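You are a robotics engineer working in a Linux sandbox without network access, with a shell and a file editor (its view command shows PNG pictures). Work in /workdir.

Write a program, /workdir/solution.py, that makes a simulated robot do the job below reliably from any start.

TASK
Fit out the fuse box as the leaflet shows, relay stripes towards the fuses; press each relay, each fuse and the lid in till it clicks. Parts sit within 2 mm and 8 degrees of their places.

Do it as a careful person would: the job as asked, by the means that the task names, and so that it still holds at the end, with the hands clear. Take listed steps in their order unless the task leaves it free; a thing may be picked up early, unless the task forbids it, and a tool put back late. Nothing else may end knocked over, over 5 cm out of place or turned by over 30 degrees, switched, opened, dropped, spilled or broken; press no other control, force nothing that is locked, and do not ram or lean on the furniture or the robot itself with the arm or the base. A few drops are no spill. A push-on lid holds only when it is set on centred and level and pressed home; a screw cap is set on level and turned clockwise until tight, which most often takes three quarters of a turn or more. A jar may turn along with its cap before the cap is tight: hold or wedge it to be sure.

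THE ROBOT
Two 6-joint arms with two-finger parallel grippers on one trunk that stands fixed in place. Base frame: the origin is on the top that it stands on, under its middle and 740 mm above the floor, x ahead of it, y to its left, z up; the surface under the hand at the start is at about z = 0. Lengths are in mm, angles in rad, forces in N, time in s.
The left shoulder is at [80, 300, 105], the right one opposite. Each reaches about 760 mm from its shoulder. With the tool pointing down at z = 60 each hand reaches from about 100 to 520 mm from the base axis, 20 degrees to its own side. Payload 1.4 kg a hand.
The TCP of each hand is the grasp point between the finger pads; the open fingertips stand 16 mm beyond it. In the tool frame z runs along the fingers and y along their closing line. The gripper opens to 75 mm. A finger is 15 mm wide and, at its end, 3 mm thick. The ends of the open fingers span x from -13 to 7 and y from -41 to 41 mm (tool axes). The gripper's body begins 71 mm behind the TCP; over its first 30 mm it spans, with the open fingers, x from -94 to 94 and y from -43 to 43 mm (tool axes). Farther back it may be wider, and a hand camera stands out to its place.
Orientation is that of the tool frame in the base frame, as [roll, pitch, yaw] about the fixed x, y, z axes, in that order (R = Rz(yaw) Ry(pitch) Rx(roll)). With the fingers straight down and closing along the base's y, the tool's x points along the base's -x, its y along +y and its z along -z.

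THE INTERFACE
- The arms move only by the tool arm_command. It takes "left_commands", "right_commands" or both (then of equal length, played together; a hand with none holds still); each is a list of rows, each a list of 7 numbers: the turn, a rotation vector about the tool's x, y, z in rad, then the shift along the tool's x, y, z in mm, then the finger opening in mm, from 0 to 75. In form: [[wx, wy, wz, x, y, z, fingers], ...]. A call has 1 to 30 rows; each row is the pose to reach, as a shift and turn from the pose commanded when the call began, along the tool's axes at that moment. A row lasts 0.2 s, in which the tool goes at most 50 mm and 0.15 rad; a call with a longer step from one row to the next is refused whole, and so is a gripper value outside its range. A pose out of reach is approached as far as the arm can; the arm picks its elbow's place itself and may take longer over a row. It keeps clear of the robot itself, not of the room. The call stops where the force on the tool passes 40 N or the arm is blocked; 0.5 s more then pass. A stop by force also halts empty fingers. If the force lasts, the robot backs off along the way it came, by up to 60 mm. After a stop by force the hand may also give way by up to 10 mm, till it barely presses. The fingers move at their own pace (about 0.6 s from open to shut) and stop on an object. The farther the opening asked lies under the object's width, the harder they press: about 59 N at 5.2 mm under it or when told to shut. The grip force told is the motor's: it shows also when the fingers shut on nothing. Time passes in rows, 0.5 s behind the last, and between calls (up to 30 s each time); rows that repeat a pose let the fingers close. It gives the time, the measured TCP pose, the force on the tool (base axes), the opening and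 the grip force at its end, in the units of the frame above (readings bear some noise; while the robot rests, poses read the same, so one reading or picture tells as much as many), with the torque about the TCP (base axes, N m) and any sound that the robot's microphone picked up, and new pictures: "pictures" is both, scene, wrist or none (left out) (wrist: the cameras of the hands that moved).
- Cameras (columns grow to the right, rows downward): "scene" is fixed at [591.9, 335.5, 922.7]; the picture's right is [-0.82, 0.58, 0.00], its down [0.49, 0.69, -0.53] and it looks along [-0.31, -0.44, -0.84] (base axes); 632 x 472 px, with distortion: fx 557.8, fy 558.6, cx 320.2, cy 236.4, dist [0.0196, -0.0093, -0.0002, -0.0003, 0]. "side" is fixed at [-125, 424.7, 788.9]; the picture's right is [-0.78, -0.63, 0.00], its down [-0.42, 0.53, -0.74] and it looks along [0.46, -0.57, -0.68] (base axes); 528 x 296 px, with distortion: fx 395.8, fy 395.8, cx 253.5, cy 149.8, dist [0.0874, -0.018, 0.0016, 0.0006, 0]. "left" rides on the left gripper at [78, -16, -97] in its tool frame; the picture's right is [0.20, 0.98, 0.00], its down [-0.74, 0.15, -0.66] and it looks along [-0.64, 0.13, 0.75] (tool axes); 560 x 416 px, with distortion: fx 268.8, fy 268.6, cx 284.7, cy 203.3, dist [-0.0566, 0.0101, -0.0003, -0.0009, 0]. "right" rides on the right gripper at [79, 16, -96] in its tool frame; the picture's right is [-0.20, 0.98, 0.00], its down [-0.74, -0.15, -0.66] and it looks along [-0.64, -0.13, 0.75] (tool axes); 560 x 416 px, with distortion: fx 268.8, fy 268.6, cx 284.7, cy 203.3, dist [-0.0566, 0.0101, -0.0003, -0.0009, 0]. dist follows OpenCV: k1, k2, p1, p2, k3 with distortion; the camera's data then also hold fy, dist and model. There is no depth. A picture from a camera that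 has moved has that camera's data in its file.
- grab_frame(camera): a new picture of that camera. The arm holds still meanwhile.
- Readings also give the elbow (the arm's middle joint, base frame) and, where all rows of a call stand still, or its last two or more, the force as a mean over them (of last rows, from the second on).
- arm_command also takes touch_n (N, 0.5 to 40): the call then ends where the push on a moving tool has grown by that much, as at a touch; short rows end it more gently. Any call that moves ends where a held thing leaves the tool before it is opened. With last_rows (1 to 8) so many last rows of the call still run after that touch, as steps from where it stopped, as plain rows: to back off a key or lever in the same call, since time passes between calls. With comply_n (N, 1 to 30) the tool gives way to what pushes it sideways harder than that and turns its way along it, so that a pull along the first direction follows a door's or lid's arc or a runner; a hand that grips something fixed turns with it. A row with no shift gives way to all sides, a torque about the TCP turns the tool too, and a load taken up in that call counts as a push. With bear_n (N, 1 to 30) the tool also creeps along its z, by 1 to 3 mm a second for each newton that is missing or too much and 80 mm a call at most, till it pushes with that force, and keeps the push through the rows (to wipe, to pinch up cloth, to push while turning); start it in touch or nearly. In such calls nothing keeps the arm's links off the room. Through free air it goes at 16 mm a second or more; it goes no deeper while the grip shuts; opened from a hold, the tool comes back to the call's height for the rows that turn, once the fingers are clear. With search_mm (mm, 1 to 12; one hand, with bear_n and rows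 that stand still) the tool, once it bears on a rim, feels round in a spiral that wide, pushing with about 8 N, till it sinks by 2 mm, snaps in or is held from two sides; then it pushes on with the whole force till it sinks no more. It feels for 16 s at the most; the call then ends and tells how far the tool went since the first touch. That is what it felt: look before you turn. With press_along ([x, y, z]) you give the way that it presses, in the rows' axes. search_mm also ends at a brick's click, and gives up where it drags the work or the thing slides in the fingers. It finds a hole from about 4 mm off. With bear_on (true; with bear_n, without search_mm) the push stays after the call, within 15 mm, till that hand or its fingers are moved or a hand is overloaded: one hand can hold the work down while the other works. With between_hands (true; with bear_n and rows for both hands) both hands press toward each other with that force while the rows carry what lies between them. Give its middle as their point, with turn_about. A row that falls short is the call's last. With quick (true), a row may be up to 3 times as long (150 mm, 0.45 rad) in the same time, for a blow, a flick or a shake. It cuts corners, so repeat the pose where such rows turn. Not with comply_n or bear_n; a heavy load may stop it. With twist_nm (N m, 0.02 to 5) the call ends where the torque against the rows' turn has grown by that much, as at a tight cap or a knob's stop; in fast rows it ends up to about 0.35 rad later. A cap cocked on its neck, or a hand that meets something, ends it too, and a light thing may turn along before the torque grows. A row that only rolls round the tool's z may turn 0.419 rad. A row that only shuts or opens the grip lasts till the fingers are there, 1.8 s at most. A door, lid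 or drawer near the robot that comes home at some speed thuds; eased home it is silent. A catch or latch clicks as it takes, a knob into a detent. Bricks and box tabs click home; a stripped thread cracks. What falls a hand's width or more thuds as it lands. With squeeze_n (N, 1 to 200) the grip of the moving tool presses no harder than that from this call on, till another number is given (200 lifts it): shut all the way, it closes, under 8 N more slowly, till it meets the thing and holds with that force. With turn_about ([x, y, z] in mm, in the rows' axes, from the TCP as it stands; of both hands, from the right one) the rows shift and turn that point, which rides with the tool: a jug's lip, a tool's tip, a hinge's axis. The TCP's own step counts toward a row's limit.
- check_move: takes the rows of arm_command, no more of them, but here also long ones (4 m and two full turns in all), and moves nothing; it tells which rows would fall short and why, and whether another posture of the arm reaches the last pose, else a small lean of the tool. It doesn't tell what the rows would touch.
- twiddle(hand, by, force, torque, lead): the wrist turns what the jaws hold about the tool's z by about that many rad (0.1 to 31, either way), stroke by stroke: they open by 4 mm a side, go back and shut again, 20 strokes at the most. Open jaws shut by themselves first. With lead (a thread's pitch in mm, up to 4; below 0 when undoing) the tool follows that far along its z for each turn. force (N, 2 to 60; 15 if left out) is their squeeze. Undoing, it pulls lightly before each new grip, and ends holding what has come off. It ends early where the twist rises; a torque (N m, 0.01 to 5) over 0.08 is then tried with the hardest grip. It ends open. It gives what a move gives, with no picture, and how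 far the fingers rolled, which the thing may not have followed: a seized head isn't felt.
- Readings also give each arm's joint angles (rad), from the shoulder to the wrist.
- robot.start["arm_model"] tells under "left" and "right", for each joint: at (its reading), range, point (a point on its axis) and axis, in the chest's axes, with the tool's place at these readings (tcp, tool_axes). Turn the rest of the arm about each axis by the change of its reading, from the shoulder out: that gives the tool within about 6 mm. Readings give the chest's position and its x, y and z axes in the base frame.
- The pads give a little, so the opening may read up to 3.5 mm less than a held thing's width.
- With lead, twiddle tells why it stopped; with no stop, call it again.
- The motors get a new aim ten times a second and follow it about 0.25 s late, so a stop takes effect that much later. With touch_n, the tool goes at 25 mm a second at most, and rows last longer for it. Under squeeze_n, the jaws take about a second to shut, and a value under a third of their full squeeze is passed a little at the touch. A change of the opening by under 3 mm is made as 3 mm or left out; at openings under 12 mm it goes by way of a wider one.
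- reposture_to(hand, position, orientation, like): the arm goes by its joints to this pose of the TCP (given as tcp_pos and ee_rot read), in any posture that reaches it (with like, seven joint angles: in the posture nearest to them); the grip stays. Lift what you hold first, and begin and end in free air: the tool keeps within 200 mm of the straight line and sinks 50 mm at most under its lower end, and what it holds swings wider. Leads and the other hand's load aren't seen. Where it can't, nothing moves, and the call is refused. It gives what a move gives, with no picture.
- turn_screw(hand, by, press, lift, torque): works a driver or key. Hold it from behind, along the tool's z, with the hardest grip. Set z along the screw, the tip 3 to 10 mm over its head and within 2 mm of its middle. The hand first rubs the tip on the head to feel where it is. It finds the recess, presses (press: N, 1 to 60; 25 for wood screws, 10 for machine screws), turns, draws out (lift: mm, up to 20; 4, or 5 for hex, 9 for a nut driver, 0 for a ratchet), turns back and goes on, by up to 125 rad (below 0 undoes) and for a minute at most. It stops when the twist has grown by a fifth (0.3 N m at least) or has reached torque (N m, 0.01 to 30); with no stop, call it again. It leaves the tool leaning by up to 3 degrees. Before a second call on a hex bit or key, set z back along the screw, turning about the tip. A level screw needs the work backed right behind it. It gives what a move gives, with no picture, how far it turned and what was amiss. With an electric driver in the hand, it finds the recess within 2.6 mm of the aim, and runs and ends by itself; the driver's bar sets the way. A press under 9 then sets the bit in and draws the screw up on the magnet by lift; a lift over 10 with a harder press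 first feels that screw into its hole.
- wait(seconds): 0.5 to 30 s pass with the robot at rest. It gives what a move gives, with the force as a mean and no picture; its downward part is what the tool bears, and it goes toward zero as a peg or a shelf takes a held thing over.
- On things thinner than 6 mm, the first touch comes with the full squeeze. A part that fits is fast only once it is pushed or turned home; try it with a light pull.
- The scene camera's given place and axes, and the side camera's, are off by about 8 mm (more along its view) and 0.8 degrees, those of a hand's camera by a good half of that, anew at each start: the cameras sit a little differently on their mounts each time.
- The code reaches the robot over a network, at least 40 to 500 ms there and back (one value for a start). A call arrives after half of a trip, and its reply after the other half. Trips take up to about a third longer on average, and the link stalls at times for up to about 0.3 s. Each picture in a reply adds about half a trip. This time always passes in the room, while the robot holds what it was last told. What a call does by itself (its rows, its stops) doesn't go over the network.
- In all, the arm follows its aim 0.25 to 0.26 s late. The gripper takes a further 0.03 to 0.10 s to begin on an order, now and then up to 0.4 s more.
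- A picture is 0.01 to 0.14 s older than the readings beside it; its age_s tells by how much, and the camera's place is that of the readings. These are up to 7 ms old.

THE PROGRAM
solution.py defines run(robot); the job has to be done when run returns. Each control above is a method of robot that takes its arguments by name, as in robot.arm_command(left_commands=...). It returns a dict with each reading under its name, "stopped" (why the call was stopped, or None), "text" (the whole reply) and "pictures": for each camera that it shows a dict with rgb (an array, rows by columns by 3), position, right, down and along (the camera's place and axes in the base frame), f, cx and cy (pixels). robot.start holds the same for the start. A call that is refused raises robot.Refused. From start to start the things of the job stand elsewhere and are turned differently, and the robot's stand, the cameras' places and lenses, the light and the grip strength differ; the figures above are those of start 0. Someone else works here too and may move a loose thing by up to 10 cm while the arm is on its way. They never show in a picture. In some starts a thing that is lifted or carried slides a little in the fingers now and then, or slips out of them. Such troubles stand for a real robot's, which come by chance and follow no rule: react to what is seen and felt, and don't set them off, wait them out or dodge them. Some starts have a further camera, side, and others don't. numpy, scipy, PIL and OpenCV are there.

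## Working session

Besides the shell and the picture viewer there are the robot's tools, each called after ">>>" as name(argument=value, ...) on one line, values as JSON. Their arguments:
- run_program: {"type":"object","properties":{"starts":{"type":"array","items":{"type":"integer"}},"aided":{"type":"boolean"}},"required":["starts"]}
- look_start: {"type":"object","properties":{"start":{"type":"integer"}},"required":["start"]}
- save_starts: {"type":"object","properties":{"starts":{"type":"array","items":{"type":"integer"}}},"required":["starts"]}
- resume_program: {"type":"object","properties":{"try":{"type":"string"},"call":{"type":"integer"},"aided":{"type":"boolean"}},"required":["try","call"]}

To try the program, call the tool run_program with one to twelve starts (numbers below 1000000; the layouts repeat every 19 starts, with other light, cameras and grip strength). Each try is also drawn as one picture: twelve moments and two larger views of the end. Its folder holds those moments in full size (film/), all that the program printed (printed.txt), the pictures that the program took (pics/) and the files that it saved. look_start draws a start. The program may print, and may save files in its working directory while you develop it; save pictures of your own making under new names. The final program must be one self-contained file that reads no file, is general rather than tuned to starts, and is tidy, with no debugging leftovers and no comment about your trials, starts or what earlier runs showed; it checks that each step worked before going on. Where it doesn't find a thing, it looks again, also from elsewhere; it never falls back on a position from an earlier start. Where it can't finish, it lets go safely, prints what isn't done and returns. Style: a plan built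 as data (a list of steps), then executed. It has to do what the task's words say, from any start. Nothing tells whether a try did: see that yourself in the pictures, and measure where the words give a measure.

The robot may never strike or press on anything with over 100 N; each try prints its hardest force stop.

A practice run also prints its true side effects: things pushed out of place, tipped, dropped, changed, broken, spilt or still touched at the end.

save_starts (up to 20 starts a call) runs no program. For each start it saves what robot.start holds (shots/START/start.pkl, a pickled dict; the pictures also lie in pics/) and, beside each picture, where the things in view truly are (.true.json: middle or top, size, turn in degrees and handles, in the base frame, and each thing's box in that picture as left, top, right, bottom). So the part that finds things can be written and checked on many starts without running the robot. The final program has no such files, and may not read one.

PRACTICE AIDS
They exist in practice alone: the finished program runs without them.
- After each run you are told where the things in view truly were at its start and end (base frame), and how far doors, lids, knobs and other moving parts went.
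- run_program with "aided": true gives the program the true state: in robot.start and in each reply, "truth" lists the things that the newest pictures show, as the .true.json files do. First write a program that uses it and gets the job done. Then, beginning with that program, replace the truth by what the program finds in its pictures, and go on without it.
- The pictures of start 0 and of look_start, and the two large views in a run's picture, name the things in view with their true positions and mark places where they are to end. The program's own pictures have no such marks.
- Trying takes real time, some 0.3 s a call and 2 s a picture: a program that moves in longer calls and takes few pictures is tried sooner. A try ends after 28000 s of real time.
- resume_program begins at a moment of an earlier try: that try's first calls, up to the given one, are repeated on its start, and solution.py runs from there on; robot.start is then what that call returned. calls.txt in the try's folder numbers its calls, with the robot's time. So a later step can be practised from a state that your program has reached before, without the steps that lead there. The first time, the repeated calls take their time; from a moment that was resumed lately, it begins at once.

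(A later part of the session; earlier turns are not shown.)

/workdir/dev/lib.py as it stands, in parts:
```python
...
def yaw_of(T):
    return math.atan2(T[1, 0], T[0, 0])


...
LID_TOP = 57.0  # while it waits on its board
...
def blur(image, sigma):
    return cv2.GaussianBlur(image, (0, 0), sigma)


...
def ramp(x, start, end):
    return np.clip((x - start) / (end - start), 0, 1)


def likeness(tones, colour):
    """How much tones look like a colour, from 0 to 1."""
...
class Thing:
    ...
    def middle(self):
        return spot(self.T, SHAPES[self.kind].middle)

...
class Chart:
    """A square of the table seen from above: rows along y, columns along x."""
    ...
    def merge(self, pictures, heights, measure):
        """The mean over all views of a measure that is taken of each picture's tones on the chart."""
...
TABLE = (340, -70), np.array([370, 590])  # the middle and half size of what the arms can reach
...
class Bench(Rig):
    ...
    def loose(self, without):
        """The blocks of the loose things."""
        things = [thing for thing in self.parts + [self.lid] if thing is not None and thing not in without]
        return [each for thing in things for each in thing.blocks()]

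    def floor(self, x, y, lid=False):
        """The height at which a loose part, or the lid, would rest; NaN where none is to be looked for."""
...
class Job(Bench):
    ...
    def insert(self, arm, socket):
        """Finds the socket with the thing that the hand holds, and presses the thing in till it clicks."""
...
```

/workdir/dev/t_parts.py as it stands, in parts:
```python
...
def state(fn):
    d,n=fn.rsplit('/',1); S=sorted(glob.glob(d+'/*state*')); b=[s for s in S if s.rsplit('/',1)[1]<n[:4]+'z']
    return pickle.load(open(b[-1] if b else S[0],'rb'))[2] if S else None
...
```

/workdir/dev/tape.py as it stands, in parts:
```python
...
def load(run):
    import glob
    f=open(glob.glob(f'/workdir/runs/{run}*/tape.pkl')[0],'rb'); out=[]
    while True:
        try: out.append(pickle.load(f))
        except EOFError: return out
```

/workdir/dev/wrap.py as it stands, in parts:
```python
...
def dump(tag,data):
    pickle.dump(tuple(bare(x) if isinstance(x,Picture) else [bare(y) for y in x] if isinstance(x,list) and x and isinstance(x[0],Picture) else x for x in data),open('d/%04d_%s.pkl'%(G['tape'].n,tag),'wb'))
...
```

View /workdir/v/a.png

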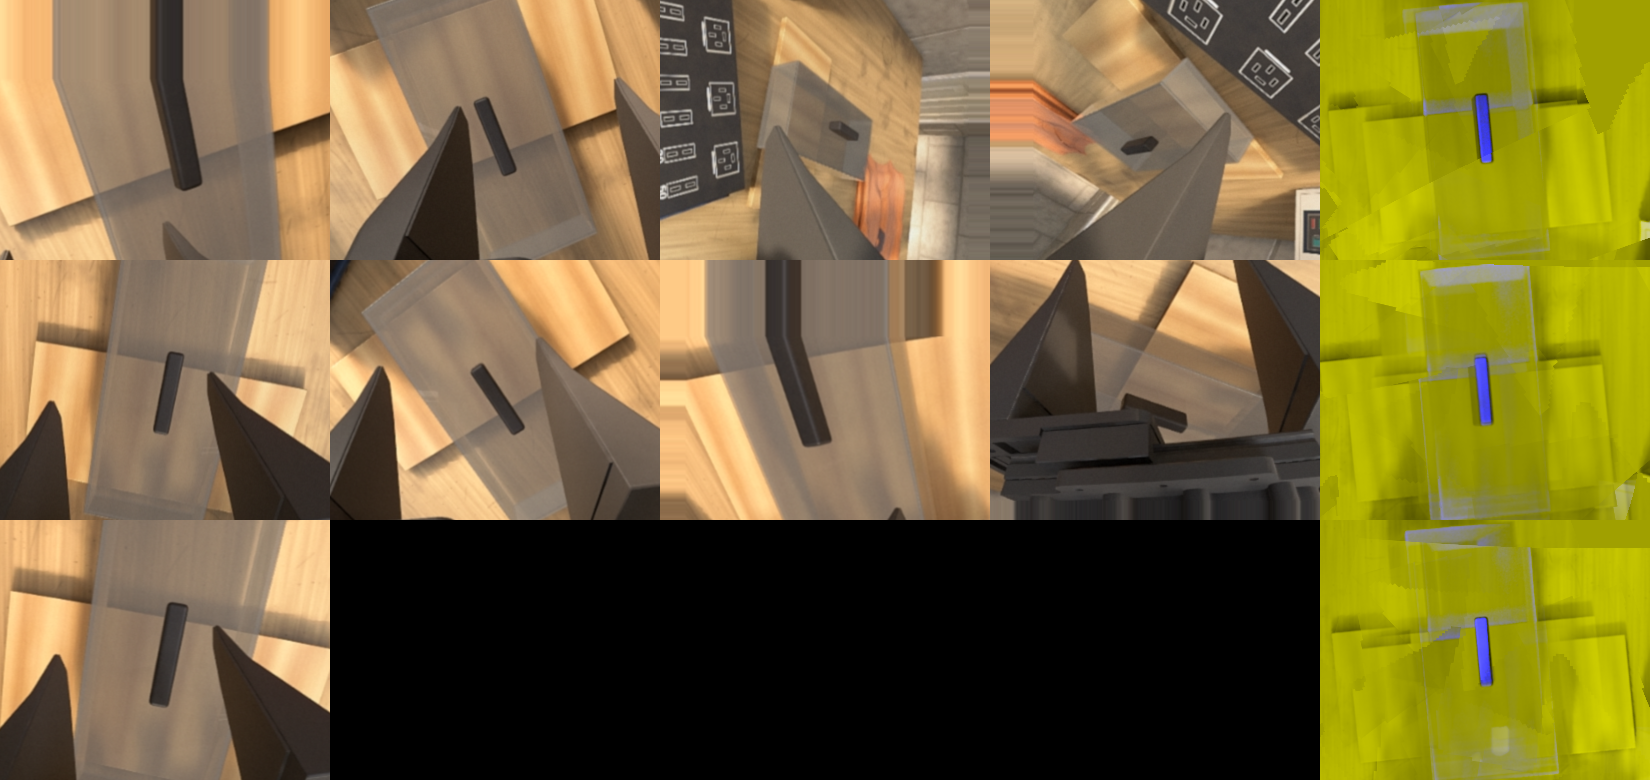

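```bash
cd /workdir; cat dev/wrap.py; sed -n 140,271p src/c_thing.py; ls -d runs/0[34]*_start* | wc -l; cat dev/t_parts.py | head -40
```

```text
"""Runs the built program with logging, overlays and resumable states (dev only)."""
import os, sys, time, pickle, traceback, functools, json, re
import numpy as np, cv2
import lib
from lib import *
np.set_printoptions(precision=1, suppress=True, linewidth=200)
class Tape:
    def __init__(s,robot,n=0,keep=True):
        s.robot=robot; s.start=robot.start; s.Refused=robot.Refused; s.n=n; s.f=open('tape.pkl','wb'); s.truth=robot.start.get('truth'); s.t=robot.start['time']; s.last=robot.start; s.keep=keep
    def __getattr__(s,name):
        def call(**kw):
            s.n+=1
            r=getattr(s.robot,name)(**kw); s.last=r; s.t=r.get('time',s.t)
            pickle.dump((s.n,name,kw,{k:v for k,v in r.items() if k!='pictures'}),s.f); s.f.flush()
            if r.get('truth'): s.truth=r['truth']
            if r.get('stopped') or r.get('heard'): log('   !!',name,'stopped:',r.get('stopped'),'heard:',r.get('heard'))
            for k in r:
                if 'out of reach' in k: log('   !!',k,r[k])
            if name=='check_move' and 'short' in r['text']: log('   !! check',r['text'][-130:])
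            return r
        return call
G=dict(drops={},step=0,stack=[],depth=0,tape=None,f=None,job=None)
def log(*a):
    t=G['tape']; print('%4d %6.1f %s'%(t.n,t.t,'  '*G['depth']),*a,file=G['f'],flush=True)
lib.log=log
def d6(T):
    x=six(T); return np.r_[np.degrees(x[:3]),x[3:]]
def show(v):
    if isinstance(v,Arm): return v.name
    if isinstance(v,Thing): return '<%s %s z%s fit%.2f>'%(v.colour,v.middle,np.round(v.T[:3,2],1),v.fit)
    if isinstance(v,Grip): return '<grip %s w%.0f o%.0f ready%d s%.1f>'%(v.arm.name,v.width,v.opening,v.ready,v.score)+('' if v.way is None else str(v.way))
    if isinstance(v,Picture): return 'pic'
    if isinstance(v,np.ndarray): return str(d6(v)) if v.shape==(4,4) else str(v) if v.size<10 else 'arr'
    if isinstance(v,(list,tuple)): return '('+' '.join(map(show,v))+')' if len(v)<7 else 'list%d'%len(v)
    if isinstance(v,float): return '%.2f'%v
    return str(v)[:60]
def traced(name,f):
    @functools.wraps(f)
    def g(s,*a,**k):
        log(name,*map(show,a)); G['depth']+=1; G['stack'].append(name); G['sends']=0
        try:
            r=f(s,*a,**k)
            if r is not None: log('->',show(r))
            return r
        except Trouble as e:
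            if not getattr(e,'told',0): log('TROUBLE',e); e.told=1
            raise
        except Exception as e:
            if not getattr(e,'told',0): log('TROUBLE EXCEPTION',traceback.format_exc()); e.told=1
            raise
        finally: G['depth']-=1; G['stack'].pop()
    return g
def draw(p,kind,T,size=150,z=2,before=None):
    c=p.pixels([[0,0,8]],T)[0]; im=cv2.resize(cv2.getRectSubPix(p.rgb,(size,size),tuple(map(float,c))),None,fx=z,fy=z,interpolation=cv2.INTER_CUBIC)
    f=lambda u:tuple(((u-c+size/2)*z-.5).round().astype(int))
    for F,col in ((before,(0,255,255)),(T,(255,0,255))):
        if F is None: continue
        at,n,sh=SHAPES[kind].outline(p,F)
        for u in at[(sh>0)]: cv2.circle(im,f(u),1 if F is T else 0,col,-1)
    return im
def keep(tag,im,text=''):
    cv2.putText(im,'%d %s %s'%(G['tape'].n,tag,text),(2,12),0,.42,(255,255,0),1)
    cv2.imwrite('o/%04d_%s.jpg'%(G['tape'].n,tag),im[...,::-1],[1,92])
def true_near(colour,point):
    T=[t for t in (G['tape'].truth or []) if colour in t['name'] or (colour=='black' and 'lid' in t['name'])]
    if not T: return ''
    t=min(T,key=lambda t:np.linalg.norm(np.array(t['centre'])-point)); return 'true %s %s'%(t['name'],np.array(t['centre']))
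def patch():
    held,offered,picture,follow=lib.locate_held,lib.locate_offered,Rig.picture,Job.follow
    def locate_held(p,thing,tool,play=0):
        T,s=held(p,thing,tool); pads=shift(*PAD)
        log('held',thing.colour,'moved',d6(inv(pads)@T@inv(thing.T)@pads),'share %.2f'%s,'at',spot(tool@T,SHAPES[thing.kind].middle),true_near(thing.colour,tool[:3,3]))
        keep('held%d'%play,draw(p,thing.kind,tool@T,before=tool@thing.T),'%.2f'%s); dump('held',(p,thing.colour,thing.T,tool)); return T,s
    def locate_offered(p,thing,T0):
        T,s=offered(p,thing,T0); log('offered moved',d6(inv(T0)@T),'share %.2f'%s,(lambda F: 'NO STRIPE' if F is None else d6(inv(T)@F))(find_stripe(p,T)) if thing.kind=='relay' else '')
        keep('offer',draw(p,thing.kind,T,before=T0),'%.2f'%s); dump('offer',(p,thing.colour,T0)); return T,s
    def pic(s,arm):
        p=picture(s,arm); G['pic']=p; return p
    def fol(s,arm,thing):
        T0=thing.T
        try: follow(s,arm,thing)
        finally:
            log('follow moved',d6(inv(T0)@thing.T),show(thing),true_near(thing.colour,thing.middle)); keep('follow',draw(G['pic'],thing.kind,thing.T,before=T0)); dump('follow',(G['pic'],thing.colour,T0))
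    send,sight,insert=Rig.send,Job.sight,Job.insert
    def snd(s,arm,path,*aa,**k):
        want=G['drops'].get(G['step'])
        if want and arm.load is not None and arm.jaws==0 and len(path)>2 and G['stack'][-1:]==[want[0]]:
            G['sends']+=1
            if G['sends']==want[1]:
                del G['drops'][G['step']]; n=max(1,int(len(path)*want[2])); send(s,arm,path[:n])
                log('!! INJECTED DROP',want,arm.name,arm.load.colour,spot(arm.tool@arm.load.T,SHAPES[arm.load.kind].middle))
                arm.jaws=arm.opening+12; send(s,arm,path[n-1:n]); arm.jaws=0; send(s,arm,np.tile(path[n-1],(3,1))); arm.aim=None
                return 'the held thing left the tool'
        r=send(s,arm,path,*aa,**k)
        if G.get('seat') is not None and arm.load is not None:
            S=inv(G['seat']); a=d6(S@arm.tool@arm.load.T)
            log('at',a[3:],'deg',a[:3],'F',arm.force)
        return r
    def sgt(s,arm,socket):
        G['seat']=None; G['seat']=r=sight(s,arm,socket); dump('sight',(G['pic'],s.box,socket,arm.load.colour,arm.load.T,arm.tool)); return r
    feel=Job.feel
    def fl(s,arm,socket):
        old=G['seat']; G['seat']=r=feel(s,arm,socket); log('felt',(inv(r)@arm.tool@arm.load.T)[:3,3],'mouth moved',(inv(old)@r)[:3,3]); return r
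    Job.feel=fl
    lp=Job.loose_parts
    def loose(s,pictures,chart):
        r=lp(s,pictures,chart); dump('loose',(pictures,chart.corner,[(p.colour,p.T,p.fit) for p in r],s.holder,s.box,G['tape'].truth)); return r
    Job.loose_parts=loose
    def ins(s,arm,socket):
        try: return insert(s,arm,socket)
        finally: G['seat']=None
    Rig.send,Job.sight,Job.insert=snd,sgt,ins
    lib.locate_held,lib.locate_offered,Rig.picture,Job.follow=locate_held,locate_offered,pic,fol
    for name in TRACE:
        if hasattr(Job,name): setattr(Job,name,traced(name,getattr(Job,name)))
TRACE='face survey fit_camera calibrate view_box find_box look_around look_again take_stock inspect inspect_lid pick_out shut nudge sound pick lay_down fetch in_the_way offer hand_over hover insert peck let_go fit close withdraw recover park'.split()
def bare(p):
    q=copy.copy(p); q.__dict__={k:v for k,v in p.__dict__.items() if k not in('free','raw_tones','tones','wood','arm')}; q.hand=getattr(getattr(p,'arm',None),'name',None); return q
def dump(tag,data):
    pickle.dump(tuple(bare(x) if isinstance(x,Picture) else [bare(y) for y in x] if isinstance(x,list) and x and isinstance(x[0],Picture) else x for x in data),open('d/%04d_%s.pkl'%(G['tape'].n,tag),'wb'))
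lib.dump=dump
def key(r): return '/workdir/states/%.2f_%.1f_%.1f.pkl'%(r['time'],r['left_tcp_pos'][0],r['right_tcp_pos'][1])
def save(job,k):
    t=job.robot
    if 'time' not in t.last: job.note(t.wait(seconds=0.5))
    job.robot=None
    pickle.dump((k,t.n,job),open(key(t.last),'wb')); pickle.dump((k,t.n,job),open('d/%04d_state%d.pkl'%(t.n,k),'wb')); job.robot=t
def main(robot,until=99,tries=None,only=None,drops=0,lid=False):
    if lid: G['drops'][13]=('hover',1,np.random.default_rng(int(np.asarray(robot.start['pictures']['scene']['rgb']).sum())).uniform(.25,.8))
    rnd=np.random.default_rng(int(np.asarray(robot.start['pictures']['scene']['rgb']).sum())) if drops else None
    for k in (rnd.choice(np.arange(1,13),drops,replace=False) if drops else ()):
        G['drops'][int(k)]=[('pick',1,rnd.uniform(.5,1)),('offer',1,rnd.uniform(.2,1)),('hover',1,rnd.uniform(.1,1)),('hover',2,rnd.uniform(0,.3))][rnd.choice(4,p=[.25,.3,.3,.15])]
    os.makedirs('o',exist_ok=True); os.makedirs('d',exist_ok=True); G['f']=open('log.txt','w'); patch()
    if robot.start['time']>0:
        k0,n,job=pickle.load(open(key(robot.start),'rb')); G['tape']=job.robot=Tape(robot,n); job.note(robot.start)
        job.__dict__.setdefault('clicked',False); job.upset=False; job.__dict__.setdefault('lost',[]); job.fallen=False
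        for p in job.parts+[job.lid]+job.seated:
            if p is not None: p.__dict__.setdefault('striped',p.kind!='relay')
        for part in job.seated: part.T=min(SOCKETS[part.kind],key=lambda S:gap(S,part.T)[0]) if part.kind!='lid' else part.T
    else:
        k0=0; G['tape']=Tape(robot); job=Job(G['tape'])
    if tries: lib.TRIES=tries
    try:
        for k,(name,step,arguments) in list(enumerate(PLAN))[k0:until]:
            if only and k and k not in only: continue
            if k: save(job,k)
            log('=== STEP',k,name); G['step']=k
            if not attempt(job,name,getattr(Job,step.__name__),arguments): print('GAVE UP at',k,name,'call',G['tape'].n); attempt(job,'letting go',Job.withdraw,()); break
            if k==0:
                for p in job.parts+[job.lid]: log('part',show(p))
        else:
            k+=1; save(job,k); print('reached',k,'call',G['tape'].n,'t %.0f cpu %.0f'%(G['tape'].t,time.process_time()))
    except Exception:
        print(traceback.format_exc()[-1500:])


def pin_score(picture, kind, T):
    """How clearly the pins show where the frame puts them, from 0 to 1."""
    x, own, beside = {"fuse": (0, [-8.25, -8.25, 8.25, 8.25], [-15, -1, 1, 15]),
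                      "relay": (6, [-6, -2, 2, 6], [-15, -16, 16, 15])}[kind]
    on, off = (tones_at(picture, kind, T, np.stack(grid([x], y, [-4, -6, -8, -10]), -1), True) for y in (own, beside))
    metal = likeness(on, "metal")
    marks = metal * (1 - likeness(off, "metal") + ramp(np.linalg.norm(on - off, axis=1), 0.05, 0.35)) / 2
    return np.nansum(marks) / max(np.isfinite(marks).sum(), 6)


def stripe_scores(picture, T):
    """How much darker than the rest the head of a relay is at the stripe's place, for each quarter turn."""
    points = np.stack(grid(np.linspace(-6, 6, 5), [-10.3, -9.5, -8.7], [BODY["relay"][2]]), -1)
    lights = np.array([tones_at(picture, "relay", T @ turn(2, k * math.pi / 2), points)[:, 2] for k in range(4)])
    counts = np.isfinite(lights).sum(1)
    means = np.where(counts >= 6, np.nansum(lights, 1) / np.maximum(counts, 1), np.nan)
    if np.isfinite(means).sum() < 3:
        return np.zeros(4)
    return np.nan_to_num([np.nanmin(np.delete(means, k)) - means[k] for k in range(4)])


def find_stripe(picture, T):
    """The true frame of a relay whose head is seen close up near the frame T; None if its stripe doesn't show."""
    x, y, quarters = grid(np.arange(-1.5, 1.6, 0.5), np.arange(-6, 6.1, 0.4), np.arange(4))
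    frames = picture.pose @ shift(x, y) @ inv(picture.pose) @ T @ turn(2, quarters * math.pi / 2)

    def light(xs, ys):
        points = np.stack(grid(xs, ys, [BODY["relay"][2]]), -1)
        return sample(picture.tones[..., 2], picture.pixels(points, frames)).mean(1)

    bar = np.max([light([x - 2, x, x + 2], [-10.5, -8.5]) for x in (-7, 0, 7)], 0)
    ends = np.min([light([x], [-10.5, -9.5, -8.5]) for x in (-12.4, 12.4)], 0) - bar
    beside = np.min([light([x - 3, x, x + 3], [-5, -3]) for x in (-5, 5)], 0) - bar
    letters = light(np.arange(-8, 9, 2), [2, 4]) - bar
    scores = np.min([beside, 2 * ends, 3 * letters], 0) + 0.2 * ends
    second, best = np.sort(scores.reshape(-1, 4).max(0))[-2:]
    return frames[scores.argmax()] if best > max(0.18, second + 0.12) else None


def grey_or_white(pictures, T):
    """The colour of a plain relay, by how much lighter its upper face is than the wood round it."""
    middle, ways = spot(T, SHAPES["relay"].middle), np.linspace(0, 2 * math.pi, 40)
    face = middle + np.stack(grid(*[np.linspace(-9, 9, 7)] * 2, [13]), -1)
    ring = middle + np.c_[45 * np.cos(ways), 45 * np.sin(ways), np.full(40, -13)]
    leads = []
    for picture in pictures:
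        own, around = (sample(picture.tones, picture.pixels(points)[None])[0, :, 2] for points in (face, ring))
        wood = around[picture.sees(ring) & (around > -0.6)]
        leads.append(np.percentile(own, 70) - (np.percentile(wood, 60) if len(wood) > 8 else 0.05))
    return "white" if np.mean(leads) > 0.18 else "grey"


def plainness(picture, kind, T):
    """From 0 to 1, how plain the upper face of a lying relay is; it isn't where the pins point up."""
    face = np.stack(grid([14], np.linspace(-9.5, 9.5, 11), np.linspace(4.5, 21.5, 11)), -1)
    if kind != "relay" or abs(T[2, 2]) > 0.7 or not picture.sees(face, T).all():
        return 1.0
    light = sample(picture.tones, picture.pixels(face, T)[None])[0, :, 2]
    return ramp(np.std(light - light @ face @ np.linalg.pinv(face)), 0.115, 0.065)  # a steady rise is only shade


def way_round(picture, kind, T, pose):
    """Of the turns that leave a resting body's outline alike, the one that its marks bear out, and how clearly."""
    if pose == "inverted" or pose != "flat" and kind != "relay":
        return T, 0.3
    turns, middle = 4 if kind == "relay" else 2, spot(T, SHAPES[kind].middle)
    frames = planar(*middle[:2], np.arange(turns) * 2 * math.pi / turns) @ shift(*-middle[:2]) @ T
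    if pose != "flat":
        marks = 0.6 * ramp(stripe_scores(picture, T), 0.05, 0.3)
    else:
        marks = np.array([pin_score(picture, kind, each) for each in frames])
        way = picture.pose[:3, 3] - middle
        for k in np.flatnonzero((frames[:, :3, 2] @ way > 0.25 * np.linalg.norm(way)) & (kind == "relay")):
            marks[k] += 0.15 * ramp(stripe_scores(picture, frames[k]).max(), 0.15, 0.35)
    return frames[marks.argmax()], marks.max() - np.sort(marks)[-2]


def locate(picture, kind, colour, near, poses, slots=()):
    """The frame of a part that rests near a point, in one of the poses or sunk in a slot, and how well it fits."""
    steps, found = np.arange(-9, 9.1, 1.5), []
    x, y, yaw = grid(steps, steps, rad(np.arange(0, 90 if kind == "relay" else 180, 6)))
    searches = [(pose, planar(near[0] + x, near[1] + y, yaw, near[2]) @ rests(kind)[pose]) for pose in poses]
    searches += [("sunk", slot @ shift(*grid(*[np.arange(-2, 2.1)] * 2))) for slot in slots
                 if np.linalg.norm(slot[:3, 3] - near) < 24 and abs(slot[2, 3] - near[2]) < 1]
    for pose, frames in searches:
        scores = outline_scores(picture, kind, colour, frames)
        if kind == "relay":  # its sides may lie in deep shade
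            scores += 0.7 * outline_scores(picture, kind, colour, frames, edges="upper")
        T, _ = fit_resting(picture, kind, colour, frames[scores.argmax()])
        T, mark = way_round(picture, kind, T, pose)
        bonus = np.interp(mark, [0, 0.15, 0.5], [0, 0.35, 0.55])
        found.append((outline_scores(picture, kind, colour, T[None])[0] + bonus, mark, T))
    _, mark, T = max(found, key=lambda each: each[0])
    T, share = fit_resting(picture, kind, colour, T)
    return T, share * ramp(mark, 0, 0.2) * plainness(picture, kind, T)


def fit_resting(picture, kind, colour, T):
    """As fit_outline, for a thing that can only slide and turn on its surface."""
    upward = abs(T[2, :3]) > 0.7
    spread = np.r_[np.where(upward, 0.1, FIXED), np.where(upward, FIXED, 4)]
    return fit_outline(picture, kind, colour, T, spread, shift(*SHAPES[kind].middle))


def locate_held(picture, thing, tool):
    """The frame on a tool of a thing that may have slid between its pads, and how well it fits."""
    colour, shape, T = thing.colour, SHAPES[thing.kind], tool @ thing.T
    ray = thing.middle - (inv(tool) @ picture.pose)[:3, 3]
    axes = tool @ turn(1, math.atan2(ray[0], ray[2]))  # a slide along their z doesn't show
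    slides = np.arange(-12, 12.1, 0.5)
    frames = axes @ shift(slides) @ inv(axes) @ T
    shown = picture.sees(shape.rim, T)
    costs = 0.09 * ramp(abs(slides), 0.5, 2.5) + 0.004 * abs(slides)
    costs -= 0.25 * cv2.dilate(crease_scores(picture, thing.kind, frames, shown)[None], np.ones((1, 7)))[0]
    best = (outline_scores(picture, thing.kind, colour, frames, shown, True) - costs).argmax()
    spread = [FIXED] * 3 + [0.5, 0.3, FIXED]
    slid, stayed = (fit_outline(picture, thing.kind, colour, each, spread, inv(each) @ axes, True)
                    for each in (frames[best], T))
    T, share = slid if slid[1] > stayed[1] + 0.04 * (abs(slides[best]) > 2) else stayed
    return inv(tool) @ T, share


def locate_offered(picture, thing, T):
    """The frame of a thing that the other hand holds near the frame T, and how well it fits."""
    colour, shape = thing.colour, SHAPES[thing.kind]
    x, y = grid(*[np.arange(-7, 7.1, 1)] * 2)
    frames = picture.pose @ shift(x, y) @ inv(picture.pose) @ T
    shown = picture.sees(shape.points + 0.5 * shape.signs, T)
    T = frames[(outline_scores(picture, thing.kind, colour, frames, shown, True) - 0.015 * np.hypot(x, y)).argmax()]
    return fit_outline(picture, thing.kind, colour, T, [FIXED] * 3 + [1, 1, 0.1], inv(T) @ picture.pose, True)
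86
"""t_parts.py runs [multi|single] : part finding against the truth"""
import sys,pickle,glob,time; sys.path.insert(0,'/workdir/dev')
from lib import *
import lib,wrap,sh
from multiprocessing import Pool
np.set_printoptions(precision=2,suppress=True,linewidth=200)
def state(fn):
    d,n=fn.rsplit('/',1); S=sorted(glob.glob(d+'/*state*')); b=[s for s in S if s.rsplit('/',1)[1]<n[:4]+'z']
    return pickle.load(open(b[-1] if b else S[0],'rb'))[2] if S else None
def crop(p,C,text,T=None,k=None):
    if T is not None: im=wrap.draw(p,k,T,100,2); c=p.pixels([[0,0,8]],T)[0]; a,b=(p.pixels([[0,0,8],[0,0,-14]],T)); cv2.line(im,(100,100),tuple((100+2*(b-a)).astype(int)),(255,255,0),1)
    else: im=cv2.resize(cv2.getRectSubPix(p.rgb,(100,100),tuple(map(float,p.pixels([C])[0]))),None,fx=2,fy=2,interpolation=cv2.INTER_CUBIC)
    cv2.putText(im,text,(2,12),0,.42,(255,0,0),1); return im[...,::-1]
def one(fn):
    pics,corner,found,holder,box,truth=pickle.load(open(fn,'rb'))
    if (len(pics)>1)!=(sys.argv[2]=='multi'): return []
    job=state(fn)
    if job is None: return []
    job.upset=False; job.holder=holder
    chart=Chart(*TABLE,2) if len(pics)>1 else Chart(corner+139,140,2)
    c0=time.process_time(); parts=job.loose_parts(pics,chart); out=[]; least=0.3 if len(pics)>1 else 0.45
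    tag=fn.split('/')[-3][-2:]+' '+fn.split('/')[-1][:4]; used=set()
    if len(pics)>1:
        t0=[x for x in sorted(glob.glob(fn.rsplit('/',1)[0]+'/*loose*'))]
        tp=open(fn.rsplit('/',2)[0]+'/tape.pkl','rb'); N=int(fn.split('/')[-1][:4]); T={}
        try:
            while True:
                n,_,_,r=pickle.load(tp)
                if n>N: break
                for t in r.get('truth') or []:
                    key=next((k for k in T if k[0]==t['name'] and np.linalg.norm(np.array(T[k]['centre'])-t['centre'])<15),(t['name'],n,len(T))); T[key]=t; t['n']=n
        except EOFError: pass
        truth=[t for t in T.values() if t['n']>N-70]
    for t in truth or []:
        c,k=(t['name'].split()+[''])[:2]
        if k not in('fuse','relay') or t['name'].count(' ')>1 or t['centre'][2]>35: continue
        C=np.array(t['centre'],float)
        m=[p for p in parts if p.colour==c and np.hypot(*(spot(p.T,[0,0,(BODY[k][2]-PINS[k])/2])-C)[:2])<(6 if len(pics)==1 else 16) and (abs(p.T[2,2])>.5)==(C[2]>20) and p.fit>least]
        used|={id(p) for p in m}
        if len(pics)==1 and np.abs(C[:2]-corner-140).max()>(14 if len(sys.argv)>3 else 100): continue
```

```bash
cd /workdir; sed -n 953,1100p runs/040_start112/log.txt | cut -c1-160 | grep -v "face \(left\|right\) \[" | grep -v "no place to look"; sed -n 1,110p src/c_sight.py
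```

```text
 886 1738.5      view_box right pic 8
 886 1738.5        -> True
 886 1738.5      -> pic
 886 1738.5    inspect_lid
 886 1738.5      look_again
 886 1738.5        look_around left ()
 886 1738.5          park right
 916 1788.5        look_around right list11
 916 1788.5          park left
 947 1847.6        find_box right
 947 1847.6          face right (346.70 -121.10 30) (260 300) 35 ()
 949 1850.1          view_box right pic 8
 949 1850.1            -> True
 949 1850.1          -> pic
 949 1850.1        take_stock list23
 951 1856.0    sound <black [559.1 -96.4  64. ] z[ 0. -0.  1.] fit1.00> <grip right w14 o36 ready1 s9.0>
 956 1868.2    pick <black [559.1 -96.4  65. ] z[ 0. -0.  1.] fit1.00> <grip right w14 o36 ready1 s9.0>
 956 1868.2      park left
 958 1869.2      follow moved [-0.  0. -0.  0.  0.  0.] <black [559.1 -96.4  65. ] z[ 0. -0.  1.] fit1.00> true clear lid [ 339. -408.   40.]
 960 1876.8      shut right <black [559.1 -96.4  65. ] z[ 0. -0.  1.] fit1.00> [  0.   -0.  175.1 559.1 -96.4  58. ] 14.00
 962 1878.8        TROUBLE the fingers shut to 0 mm on the lid
 962 1878.8  recover
 966 1883.3  close
 966 1883.3    park left
 966 1883.3      TROUBLE no free way
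 966 1883.3  recover
 968 1885.7  close
 968 1885.7    park left
 968 1885.7      TROUBLE no free way
 968 1885.7  recover
 970 1888.0  close
 970 1888.0    park left
 970 1888.0      TROUBLE no free way
 970 1888.0  withdraw
 970 1888.0    recover
 971 1889.8    park left
 971 1889.8      TROUBLE no free way
 971 1889.8  recover
 972 1891.5  withdraw
 972 1891.5    recover
 974 1893.7    park left
 974 1893.7      TROUBLE no free way
 974 1893.7  recover
 976 1896.1  withdraw
 976 1896.1    recover
 977 1897.7    park left
 977 1897.7      TROUBLE no free way
 977 1897.7  recover
 978 1899.4  withdraw
 978 1899.4    recover
 978 1899.4    park left
 978 1899.4      TROUBLE no free way
 978 1899.4  recover
 978 1899.4  withdraw
 978 1899.4    recover
 978 1899.4    park left
 978 1899.4      TROUBLE no free way


# ---------------------------------------------------------------- pictures

WOOD = np.array([0.14, 0.32])  # redness and warmth of the table


def tones_of(rgb):
    """Redness, warmth and lightness of each pixel, all logarithmic."""
    mix = np.float32([[1, 0.5, 1 / 3], [-1, 0.5, 1 / 3], [0, -1, 1 / 3]])
    return np.log(blur(rgb.astype(np.float32), 0.7) + 12) @ mix


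class Picture:
    """A picture, its lens and the camera's frame in the room."""

    screens = []  # the solids of things that may hide others

    def __init__(self, data, pose=None):
        self.rgb = np.asarray(data["rgb"])
        self.focal = np.array([data["f"], data.get("fy", data["f"])])
        self.centre = np.array([data["cx"], data["cy"]])
        self.dist = np.array(data.get("dist", [0] * 5), float)
        if pose is None:
            u, _, v = np.linalg.svd(np.c_[data["right"], data["down"], data["along"]])
            pose = shift(*data["position"])
            pose[:3, :3] = u @ v
        self.pose = pose
        self.solids = []  # the robot's, in the camera's frame
        self.cast = np.zeros(2)

    def sees(self, points, thing=None):
        """Which points are in the picture and not behind the robot or a screen."""
        local = place(inv(self.pose) if thing is None else inv(self.pose) @ thing, points)
        return (local[:, 2] > 30) & self.inside(self.project(local)) & ~shaded(local, self.solids + self.screens)

    def screen(self, blocks, rim):
        """Takes it that these blocks, each with a rim round it, hide what is behind them."""
        self.screens = [solid(place(inv(self.pose) @ T, CORNERS * np.maximum(half + rim, 0.2))) for T, half in blocks]
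        return self

    def free(self):
        """1 where the picture doesn't show the robot."""
        height, width = self.rgb.shape[:2]
        rows, columns = grid(np.arange(1.5, height, 4), np.arange(1.5, width, 4))
        far = 2000 * self.rays(np.c_[columns, rows]) @ self.pose[:3, :3]
        mask = (~shaded(far, self.solids)).reshape(len(np.unique(rows)), -1).astype(np.float32)
        mask = cv2.resize(cv2.erode(mask, np.ones((3, 3))), (width, height), interpolation=cv2.INTER_NEAREST)
        mask[[0, -1]] = mask[:, [0, -1]] = 0
        return mask

    def wood(self):
        """The tones of the table in this picture."""
        tones = tones_of(self.rgb)[::3, ::3][self.free[::3, ::3] > 0]
        wooden = (abs(tones - [0.22, 0.45, 5]) < [0.22, 0.35, 1.1]).all(1)
        return np.median(tones[wooden], 0) if wooden.sum() > 200 else np.array([*WOOD + self.cast, 4.8])

    def tones(self):
        """The tones without the camera's cast, lightness counted from the table's."""
        return tones_of(self.rgb) - np.float32([*self.cast, self.wood[2]])

    def project(self, local):
        """Pixels of points that are given in the camera's frame."""
        depth = np.maximum(local[..., 2], 1.0)
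        x, y = local[..., 0] / depth, local[..., 1] / depth
        r = np.minimum(x * x + y * y, 3)
        k1, k2, p1, p2, k3 = self.dist
        g = 1 + r * (k1 + r * (k2 + r * k3))
        bent = np.stack([x * g + 2 * p1 * x * y + p2 * (r + 2 * x * x),
                         y * g + p1 * (r + 2 * y * y) + 2 * p2 * x * y], -1)
        return bent * self.focal + self.centre

    def pixels(self, points, thing=None):
        """Pixels of points of the room, or of a thing with the given frame."""
        seen = inv(self.pose)
        return self.project(place(seen if thing is None else seen @ thing, points))

    def rays(self, pixels):
        lens = np.array([[self.focal[0], 0, self.centre[0]], [0, self.focal[1], self.centre[1]], [0, 0, 1]])
        flat = cv2.undistortPoints(np.array(pixels, float).reshape(-1, 1, 2), lens, self.dist).reshape(-1, 2)
        return np.c_[flat, np.ones(len(flat))] @ self.pose[:3, :3].T

    def at_height(self, pixels, z):
        rays = self.rays(pixels)
        return self.pose[:3, 3] + rays * (z - self.pose[2, 3]) / np.minimum(rays[:, 2:], -1e-3)

    def inside(self, pixels, rim=3):
        size = np.array(self.rgb.shape[1::-1])
        return ((pixels > rim) & (pixels < size - 1 - rim)).all(-1)

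    def flatten(self, image, plane, half, step):
        """The image as it lies on the xy plane of a frame: rows along y, columns along x."""
        x, y = np.meshgrid(*(np.arange(step / 2 - h, h, step) for h in half))
        return sample(image, self.pixels(np.stack([x, y, 0 * x], -1).reshape(-1, 3), plane).reshape(*x.shape, 2))

    def across(self, thing, points, ways):
        """Pixels of points on a thing's lines, and the lines' normals in the picture."""
        at = self.pixels(points, thing)
        along = self.pixels(points + 0.3 * ways, thing) - at
        along /= np.linalg.norm(along, axis=-1, keepdims=True) + 1e-9
        return at, np.stack([along[..., 1], -along[..., 0]], -1)


def solid(points):
    """The planes that enclose the points, as rows of an outward normal and an offset."""
    return np.unique(ConvexHull(points).equations.round(5), axis=0)
```

```bash
cd /workdir; cat > dev/t_lid3.py <<'E'
"""cache charts of all whole-table picture sets, with the true lid"""
import sys,pickle,glob,time,os; sys.path.insert(0,'/workdir/dev')
from lib import *
import wrap
from t_parts import state
from multiprocessing import Pool
def one(R):
    out=[]
    try:
        tape=[]
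        with open(R+'/tape.pkl','rb') as f:
            while True:
                try: tape.append(pickle.load(f))
                except EOFError: break
    except Exception: return []
    for fn in sorted(glob.glob(R+'/d/*loose.pkl')):
        if os.path.getsize(fn)<3e6: continue
        N=int(fn.split('/')[-1][:4])
        pics,corner,found,holder,box,truth=pickle.load(open(fn,'rb'))
        lid=[t for n,_,_,r in tape if n<=N for t in r.get('truth') or [] if 'lid' in t['name']]
        job=state(fn)
        if job is None: continue
        if not lid:
            if job.lid is None: continue
            true=np.r_[job.lid.middle[:2],40,np.degrees(yaw_of(job.lid.T))]
        else: true=np.r_[lid[-1]['centre'],0]
        out.append((fn,true))
    return out
if __name__=='__main__':
    Rs=sorted(glob.glob('/workdir/runs/0[34]*_start*'))
    with Pool(2) as p: L=sum(p.map(one,Rs),[])
    pickle.dump(L,open('/tmp/lidsets.pkl','wb')); print(len(L))
    for fn,t in L: print(fn.split('/')[-3],fn.split('/')[-1][:4],t.round(0),end='; ')
E
time python3 dev/t_lid3.py; python3 - <<'E'
import pickle
f=open('/workdir/runs/040_start112/tape.pkl','rb')
while True:
    r=pickle.load(f)
    l=[t for t in r[3].get('truth') or [] if 'lid' in t['name']]
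    if l: print(l); break
E
```

```text
191
030_start14 0086 [ 312. -390.    5.    0.]; 030_start18 0097 [ 355. -308.    5.    0.]; 030_start18 0156 [ 355. -308.    5.    0.]; 031_start1 0093 [ 306. -383.    5.    0.]; 031_start4 0092 [ 362. -392.    5.    0.]; 031_start4 0274 [ 350. -360.   40.    0.]; 032_start19 0085 [ 309. -490.   40.    0.]; 032_start19 0203 [ 356. -443.    5.    0.]; 032_start19 0273 [ 356. -443.    5.    0.]; 032_start19 0330 [ 356. -443.    5.    0.]; 032_start21 0093 [ 344. -327.    5.    0.]; 032_start21 0224 [ 344. -327.    5.    0.]; 032_start22 0102 [ 348. -324.    5.    0.]; 032_start22 0231 [ 348. -324.    5.    0.]; 032_start22 0296 [ 348. -324.    5.    0.]; 032_start22 0358 [ 348. -324.    5.    0.]; 032_start24 0090 [ 309. -470.    5.    0.]; 032_start25 0087 [ 291. -381.   40.    0.]; 032_start25 0311 [ 303. -327.    5.    0.]; 032_start25 0372 [ 303. -327.    5.    0.]; 032_start25 0433 [ 303. -327.    5.    0.]; 032_start26 0094 [ 328. -420.   40.    0.]; 032_start27 0095 [ 324. -393.   40.    0.]; 032_start28 0097 [ 320. -457.   40.    0.]; 033_start29 0096 [ 319. -465.   40.    0.]; 033_start29 0844 [ 319. -465.   40.    0.]; 033_start30 0095 [ 321. -425.   40.    0.]; 033_start31 0090 [ 319. -451.   40.    0.]; 033_start32 0095 [ 351. -390.   40.    0.]; 033_start32 0711 [ 351. -390.   40.    0.]; 033_start33 0090 [ 312. -390.    5.    0.]; 033_start34 0102 [ 377. -462.    5.    0.]; 033_start35 0092 [ 271. -337.   40.    0.]; 033_start35 0916 [ 271. -337.    5.    0.]; 033_start36 0092 [ 339. -408.   40.    0.]; 033_start37 0095 [ 355. -308.    5.    0.]; 033_start37 0844 [ 355. -308.    5.    0.]; 034_start38 0089 [ 356. -443.    5.    0.]; 034_start38 0144 [ 309. -490.   40.    0.]; 034_start38 0907 [ 356. -443.    5.    0.];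 034_start38 1037 [ 356. -443.    5.    0.]; 034_start39 0092 [ 309. -408.   40.    0.]; 034_start39 0502 [ 306. -383.    5.    0.]; 034_start39 0709 [ 306. -383.    5.    0.]; 034_start40 0093 [ 309. -302.   40.    0.]; 034_start40 0280 [ 344. -327.    5.    0.]; 034_start40 0356 [ 344. -327.    5.    0.]; 034_start41 0095 [ 312. -367.   40.    0.]; 034_start41 0671 [ 348. -324.    5.    0.]; 034_start42 0097 [ 350. -360.   40.    0.]; 034_start43 0089 [ 309. -470.    5.    0.]; 034_start44 0087 [ 303. -327.    5.    0.]; 034_start44 0623 [ 303. -327.    5.    0.]; 034_start45 0099 [ 328. -420.   40.    0.]; 034_start45 0330 [ 362. -375.    5.    0.]; 034_start47 0101 [ 320. -457.   40.    0.]; 034_start47 0746 [ 320. -457.   40.    0.]; 035_start39 0093 [ 309. -408.   40.    0.]; 035_start39 0359 [ 306. -383.    5.    0.]; 035_start39 0931 [ 309. -408.   40.    0.]; 035_start42 0097 [ 350. -360.   40.    0.]; 035_start42 0710 [ 350. -360.   40.    0.]; 035_start42 0965 [ 362. -392.    5.    0.]; 035_start43 0087 [ 311. -519.   40.    0.]; 035_start43 0230 [ 311. -519.   40.    0.]; 035_start43 0289 [ 311. -519.   40.    0.]; 035_start43 0339 [ 311. -519.   40.    0.]; 035_start43 0387 [ 311. -519.   40.    0.]; 035_start43 0437 [ 311. -519.   40.    0.]; 035_start43 0488 [ 311. -519.   40.    0.]; 035_start43 0544 [ 311. -519.   40.    0.]; 035_start43 0601 [ 311. -519.   40.    0.]; 035_start46 0089 [ 324. -393.   40.    0.]; 035_start46 0264 [ 317. -387.    5.    0.]; 035_start46 0399 [ 317. -387.    5.    0.]; 035_start48 0087 [ 330. -427.    5.    0.]; 035_start48 0657 [ 330. -427.    5.    0.]; 035_start48 0893 [ 319. -465.   40.    0.]; 035_start49 0089 [ 354. -424.    5.    0.]; 035_start49 0258 [ 354. -424.    5.    0.]; 035_start50 0094 [ 319. -451.   40.    0.];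 035_start50 0240 [ 360. -424.    5.    0.]; 035_start60 0096 [ 348. -324.    5.    0.]; 035_start60 0275 [ 348. -324.    5.    0.]; 035_start60 0342 [ 312. -367.   40.    0.]; 035_start60 0402 [ 348. -324.    5.    0.]; 035_start60 0465 [ 348. -324.    5.    0.]; 035_start60 0524 [ 348. -324.    5.    0.]; 035_start60 0585 [ 348. -324.    5.    0.]; 035_start60 0647 [ 312. -367.   40.    0.]; 035_start60 0702 [ 348. -324.    5.    0.]; 035_start62 0092 [ 311. -519.   40.    0.]; 035_start62 0615 [ 311. -519.   40.    0.]; 035_start62 0877 [ 311. -519.   40.    0.]; 035_start66 0093 [ 320. -453.    5.    0.]; 035_start66 0299 [ 320. -457.   40.    0.]; 035_start66 0362 [ 320. -457.   40.    0.]; 035_start66 0424 [ 320. -457.   40.    0.]; 035_start66 0487 [ 320. -457.   40.    0.]; 035_start66 0546 [ 320. -457.   40.    0.]; 035_start66 0605 [ 320. -457.   40.    0.]; 035_start66 0666 [ 320. -457.   40.    0.]; 035_start66 0723 [ 320. -457.   40.    0.]; 035_start66 0783 [ 320. -457.   40.    0.]; 035_start66 0843 [ 320. -457.   40.    0.]; 037_start101 0099 [ 303. -327.    5.    0.]; 037_start103 0090 [ 324. -393.   40.    0.]; 037_start103 0284 [ 317. -387.    5.    0.]; 037_start104 0093 [ 320. -457.   40.    0.]; 037_start105 0097 [ 319. -465.   40.    0.]; 037_start106 0098 [ 321. -425.   40.    0.]; 037_start107 0104 [ 319. -451.   40.    0.]; 037_start108 0093 [ 346. -413.    5.    0.]; 037_start108 0675 [ 351. -390.   40.    0.]; 037_start108 0731 [ 346. -413.    5.    0.]; 037_start108 0889 [ 351. -390.   40.    0.]; 037_start108 1189 [ 363. -344.   38.    0.]; 037_start43 0095 [ 309. -470.    5.    0.]; 037_start43 0243 [ 311. -519.   40.    0.]; 037_start43 0468 [ 311. -519.   40.    0.]; 037_start46 0086 [ 324. -393.   40.    0.]; 037_start46 0336 [ 317. -387.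    5.    0.]; 037_start46 0602 [ 317. -387.    5.    0.]; 037_start46 0835 [ 317. -387.    5.    0.]; 037_start49 0099 [ 321. -425.   40.    0.]; 037_start49 0270 [ 321. -425.   40.    0.]; 037_start49 0480 [ 354. -424.    5.    0.]; 037_start60 0100 [ 312. -367.   40.    0.]; 037_start60 0276 [ 348. -324.    5.    0.]; 037_start60 0992 [ 348. -324.    5.    0.]; 037_start66 0093 [ 320. -453.    5.    0.]; 037_start66 0191 [ 320. -457.   40.    0.]; 037_start66 0876 [ 320. -457.   40.    0.]; 038_start190 0095 [ 309. -490.   40.    0.]; 038_start190 0166 [ 356. -443.    5.    0.]; 038_start191 0097 [ 309. -408.   40.    0.]; 038_start191 0171 [ 306. -383.    5.    0.]; 038_start192 0088 [ 309. -302.   40.    0.]; 038_start192 0163 [ 344. -327.    5.    0.]; 038_start193 0094 [ 312. -367.   40.    0.]; 038_start193 0170 [ 348. -324.    5.    0.]; 038_start194 0085 [ 362. -392.    5.    0.]; 038_start194 0152 [ 372. -195.   57.    0.]; 038_start194 0198 [ 362. -392.    5.    0.]; 038_start194 0248 [ 362. -392.    5.    0.]; 038_start195 0084 [ 309. -470.    5.    0.]; 038_start195 0159 [ 327. -290.   56.    0.]; 038_start197 0092 [ 328. -420.   40.    0.]; 038_start197 0169 [ 363. -376.    5.    0.]; 038_start197 0222 [ 363. -376.    5.    0.]; 038_start197 0281 [ 363. -376.    5.    0.]; 038_start204 0092 [ 382. -424.   40.    0.]; 038_start204 0166 [ 312. -390.    5.    0.]; 039_start109 0091 [ 382. -424.   40.    0.]; 039_start110 0085 [ 334. -430.   40.    0.]; 039_start111 0100 [ 271. -337.   40.    0.]; 039_start112 0086 [ 339. -408.   40.    0.]; 039_start112 0655 [ 345. -362.    5.    0.]; 039_start112 0747 [ 345. -362.    5.    0.]; 039_start112 0803 [ 345. -362.    5.    0.]; 039_start112 0864 [ 345. -362.    5.    0.]; 039_start112 0922 [ 345. -362.    5.    0.];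 039_start112 0980 [ 345. -362.    5.    0.]; 039_start112 1042 [ 345. -362.    5.    0.]; 039_start112 1104 [ 345. -362.    5.    0.]; 039_start112 1159 [ 345. -362.    5.    0.]; 039_start113 0104 [ 355. -308.    5.    0.]; 039_start114 0088 [ 309. -490.   40.    0.]; 039_start114 0234 [ 356. -443.    5.    0.]; 039_start115 0087 [ 309. -408.   40.    0.]; 039_start115 0339 [ 309. -408.   40.    0.]; 039_start116 0085 [ 344. -327.    5.    0.]; 039_start117 0103 [ 312. -367.   40.    0.]; 039_start118 0087 [ 362. -392.    5.    0.]; 039_start119 0087 [ 311. -519.   40.    0.]; 039_start121 0088 [ 328. -420.   40.    0.]; 040_start112 0089 [ 339. -408.   40.    0.]; 040_start112 0884 [ 345. -362.    5.    0.]; 040_start112 0949 [ 345. -362.    5.    0.]; 040_start120 0096 [ 291. -381.   40.    0.]; 040_start122 0090 [ 317. -387.    5.    0.]; 040_start123 0102 [ 320. -453.    5.    0.]; 040_start124 0091 [ 319. -465.   40.    0.]; 040_start125 0090 [ 321. -425.   40.    0.]; 040_start126 0088 [ 360. -424.    5.    0.]; 040_start127 0087 [ 351. -390.   40.    0.]; 040_start127 0643 [ 351. -390.   40.    0.]; 040_start128 0088 [ 382. -424.   40.    0.]; 040_start129 0093 [ 334. -430.   40.    0.]; 040_start130 0095 [ 271. -337.   40.    0.]; 040_start131 0084 [ 339. -408.   40.    0.]; [{'name': 'clear lid', 'centre': [339.0, -408.0, 40.0], 'size': [270.0, 120.0, 62.0], 'yaw': -95.0, 'tilt': 0, 'foot_top_z': [9.0, 71.0]}, {'name': 'lid board', 'centre': [345.0, -362.0, 5.0], 'size': [150.0, 290.0, 9.0], 'yaw': -95.0, 'tilt': 0, 'foot_top_z': [0.0, 9.0]}]
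real	0m6.641s
user	0m5.685s
sys	0m2.301s
```

```bash
cd /workdir; sed -i "s/if 'lid' in t\['name'\]\]/if t['name']=='clear lid']/; s/np.r_\[lid\[-1\]\['centre'\],0\]/np.r_[lid[-1]['centre'],lid[-1]['yaw']]/; s/^    for fn,t in L: print.*//" dev/t_lid3.py; python3 dev/t_lid3.py
cat > dev/t_lid4.py <<'E'
import sys,pickle,glob,time,os; sys.path.insert(0,'/workdir/dev')
from lib import *
import wrap
from t_parts import state
from multiprocessing import Pool
def one(a):
    fn,true=a
    pics,corner,found,holder,box,truth=pickle.load(open(fn,'rb')); job=state(fn); job.holder=holder; job.upset=False; job.boxes=[box]
    chart=Chart(*TABLE,2.5)
    room=(job.floor(chart.x,chart.y,True)==0)&(chart.x>100)&(np.hypot(chart.x-60,chart.y+300)<600)
    def m(t):
        dark=ramp(cv2.morphologyEx(t[...,2],cv2.MORPH_BLACKHAT,np.ones((13,13))),0.1,0.5)
        return np.dstack([dark*blur(likeness(t,'metal'),10),dark,dark*likeness(t,'black'),0.4*t[...,0]+0.92*t[...,1],t[...,2],0*dark+1])
    M=chart.merge(pics,LID_TOP+10,m)
    return fn,true,room,M.astype(np.float16)
if __name__=='__main__':
    L=pickle.load(open('/tmp/lidsets.pkl','rb'))
    seen={}; K=[]
    for fn,t in L:
        r=fn.split('/')[-3]; seen[r]=seen.get(r,0)+1
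        if seen[r]<=3: K.append((fn,t))
    print(len(K))
    with Pool(2) as p: out=p.map(one,K)
    pickle.dump(out,open('/tmp/lidcharts.pkl','wb'))
E
time OMP_NUM_THREADS=1 python3 dev/t_lid4.py
```

```text
191
155
real	1m47.550s
user	3m24.218s
sys	0m2.140s
```

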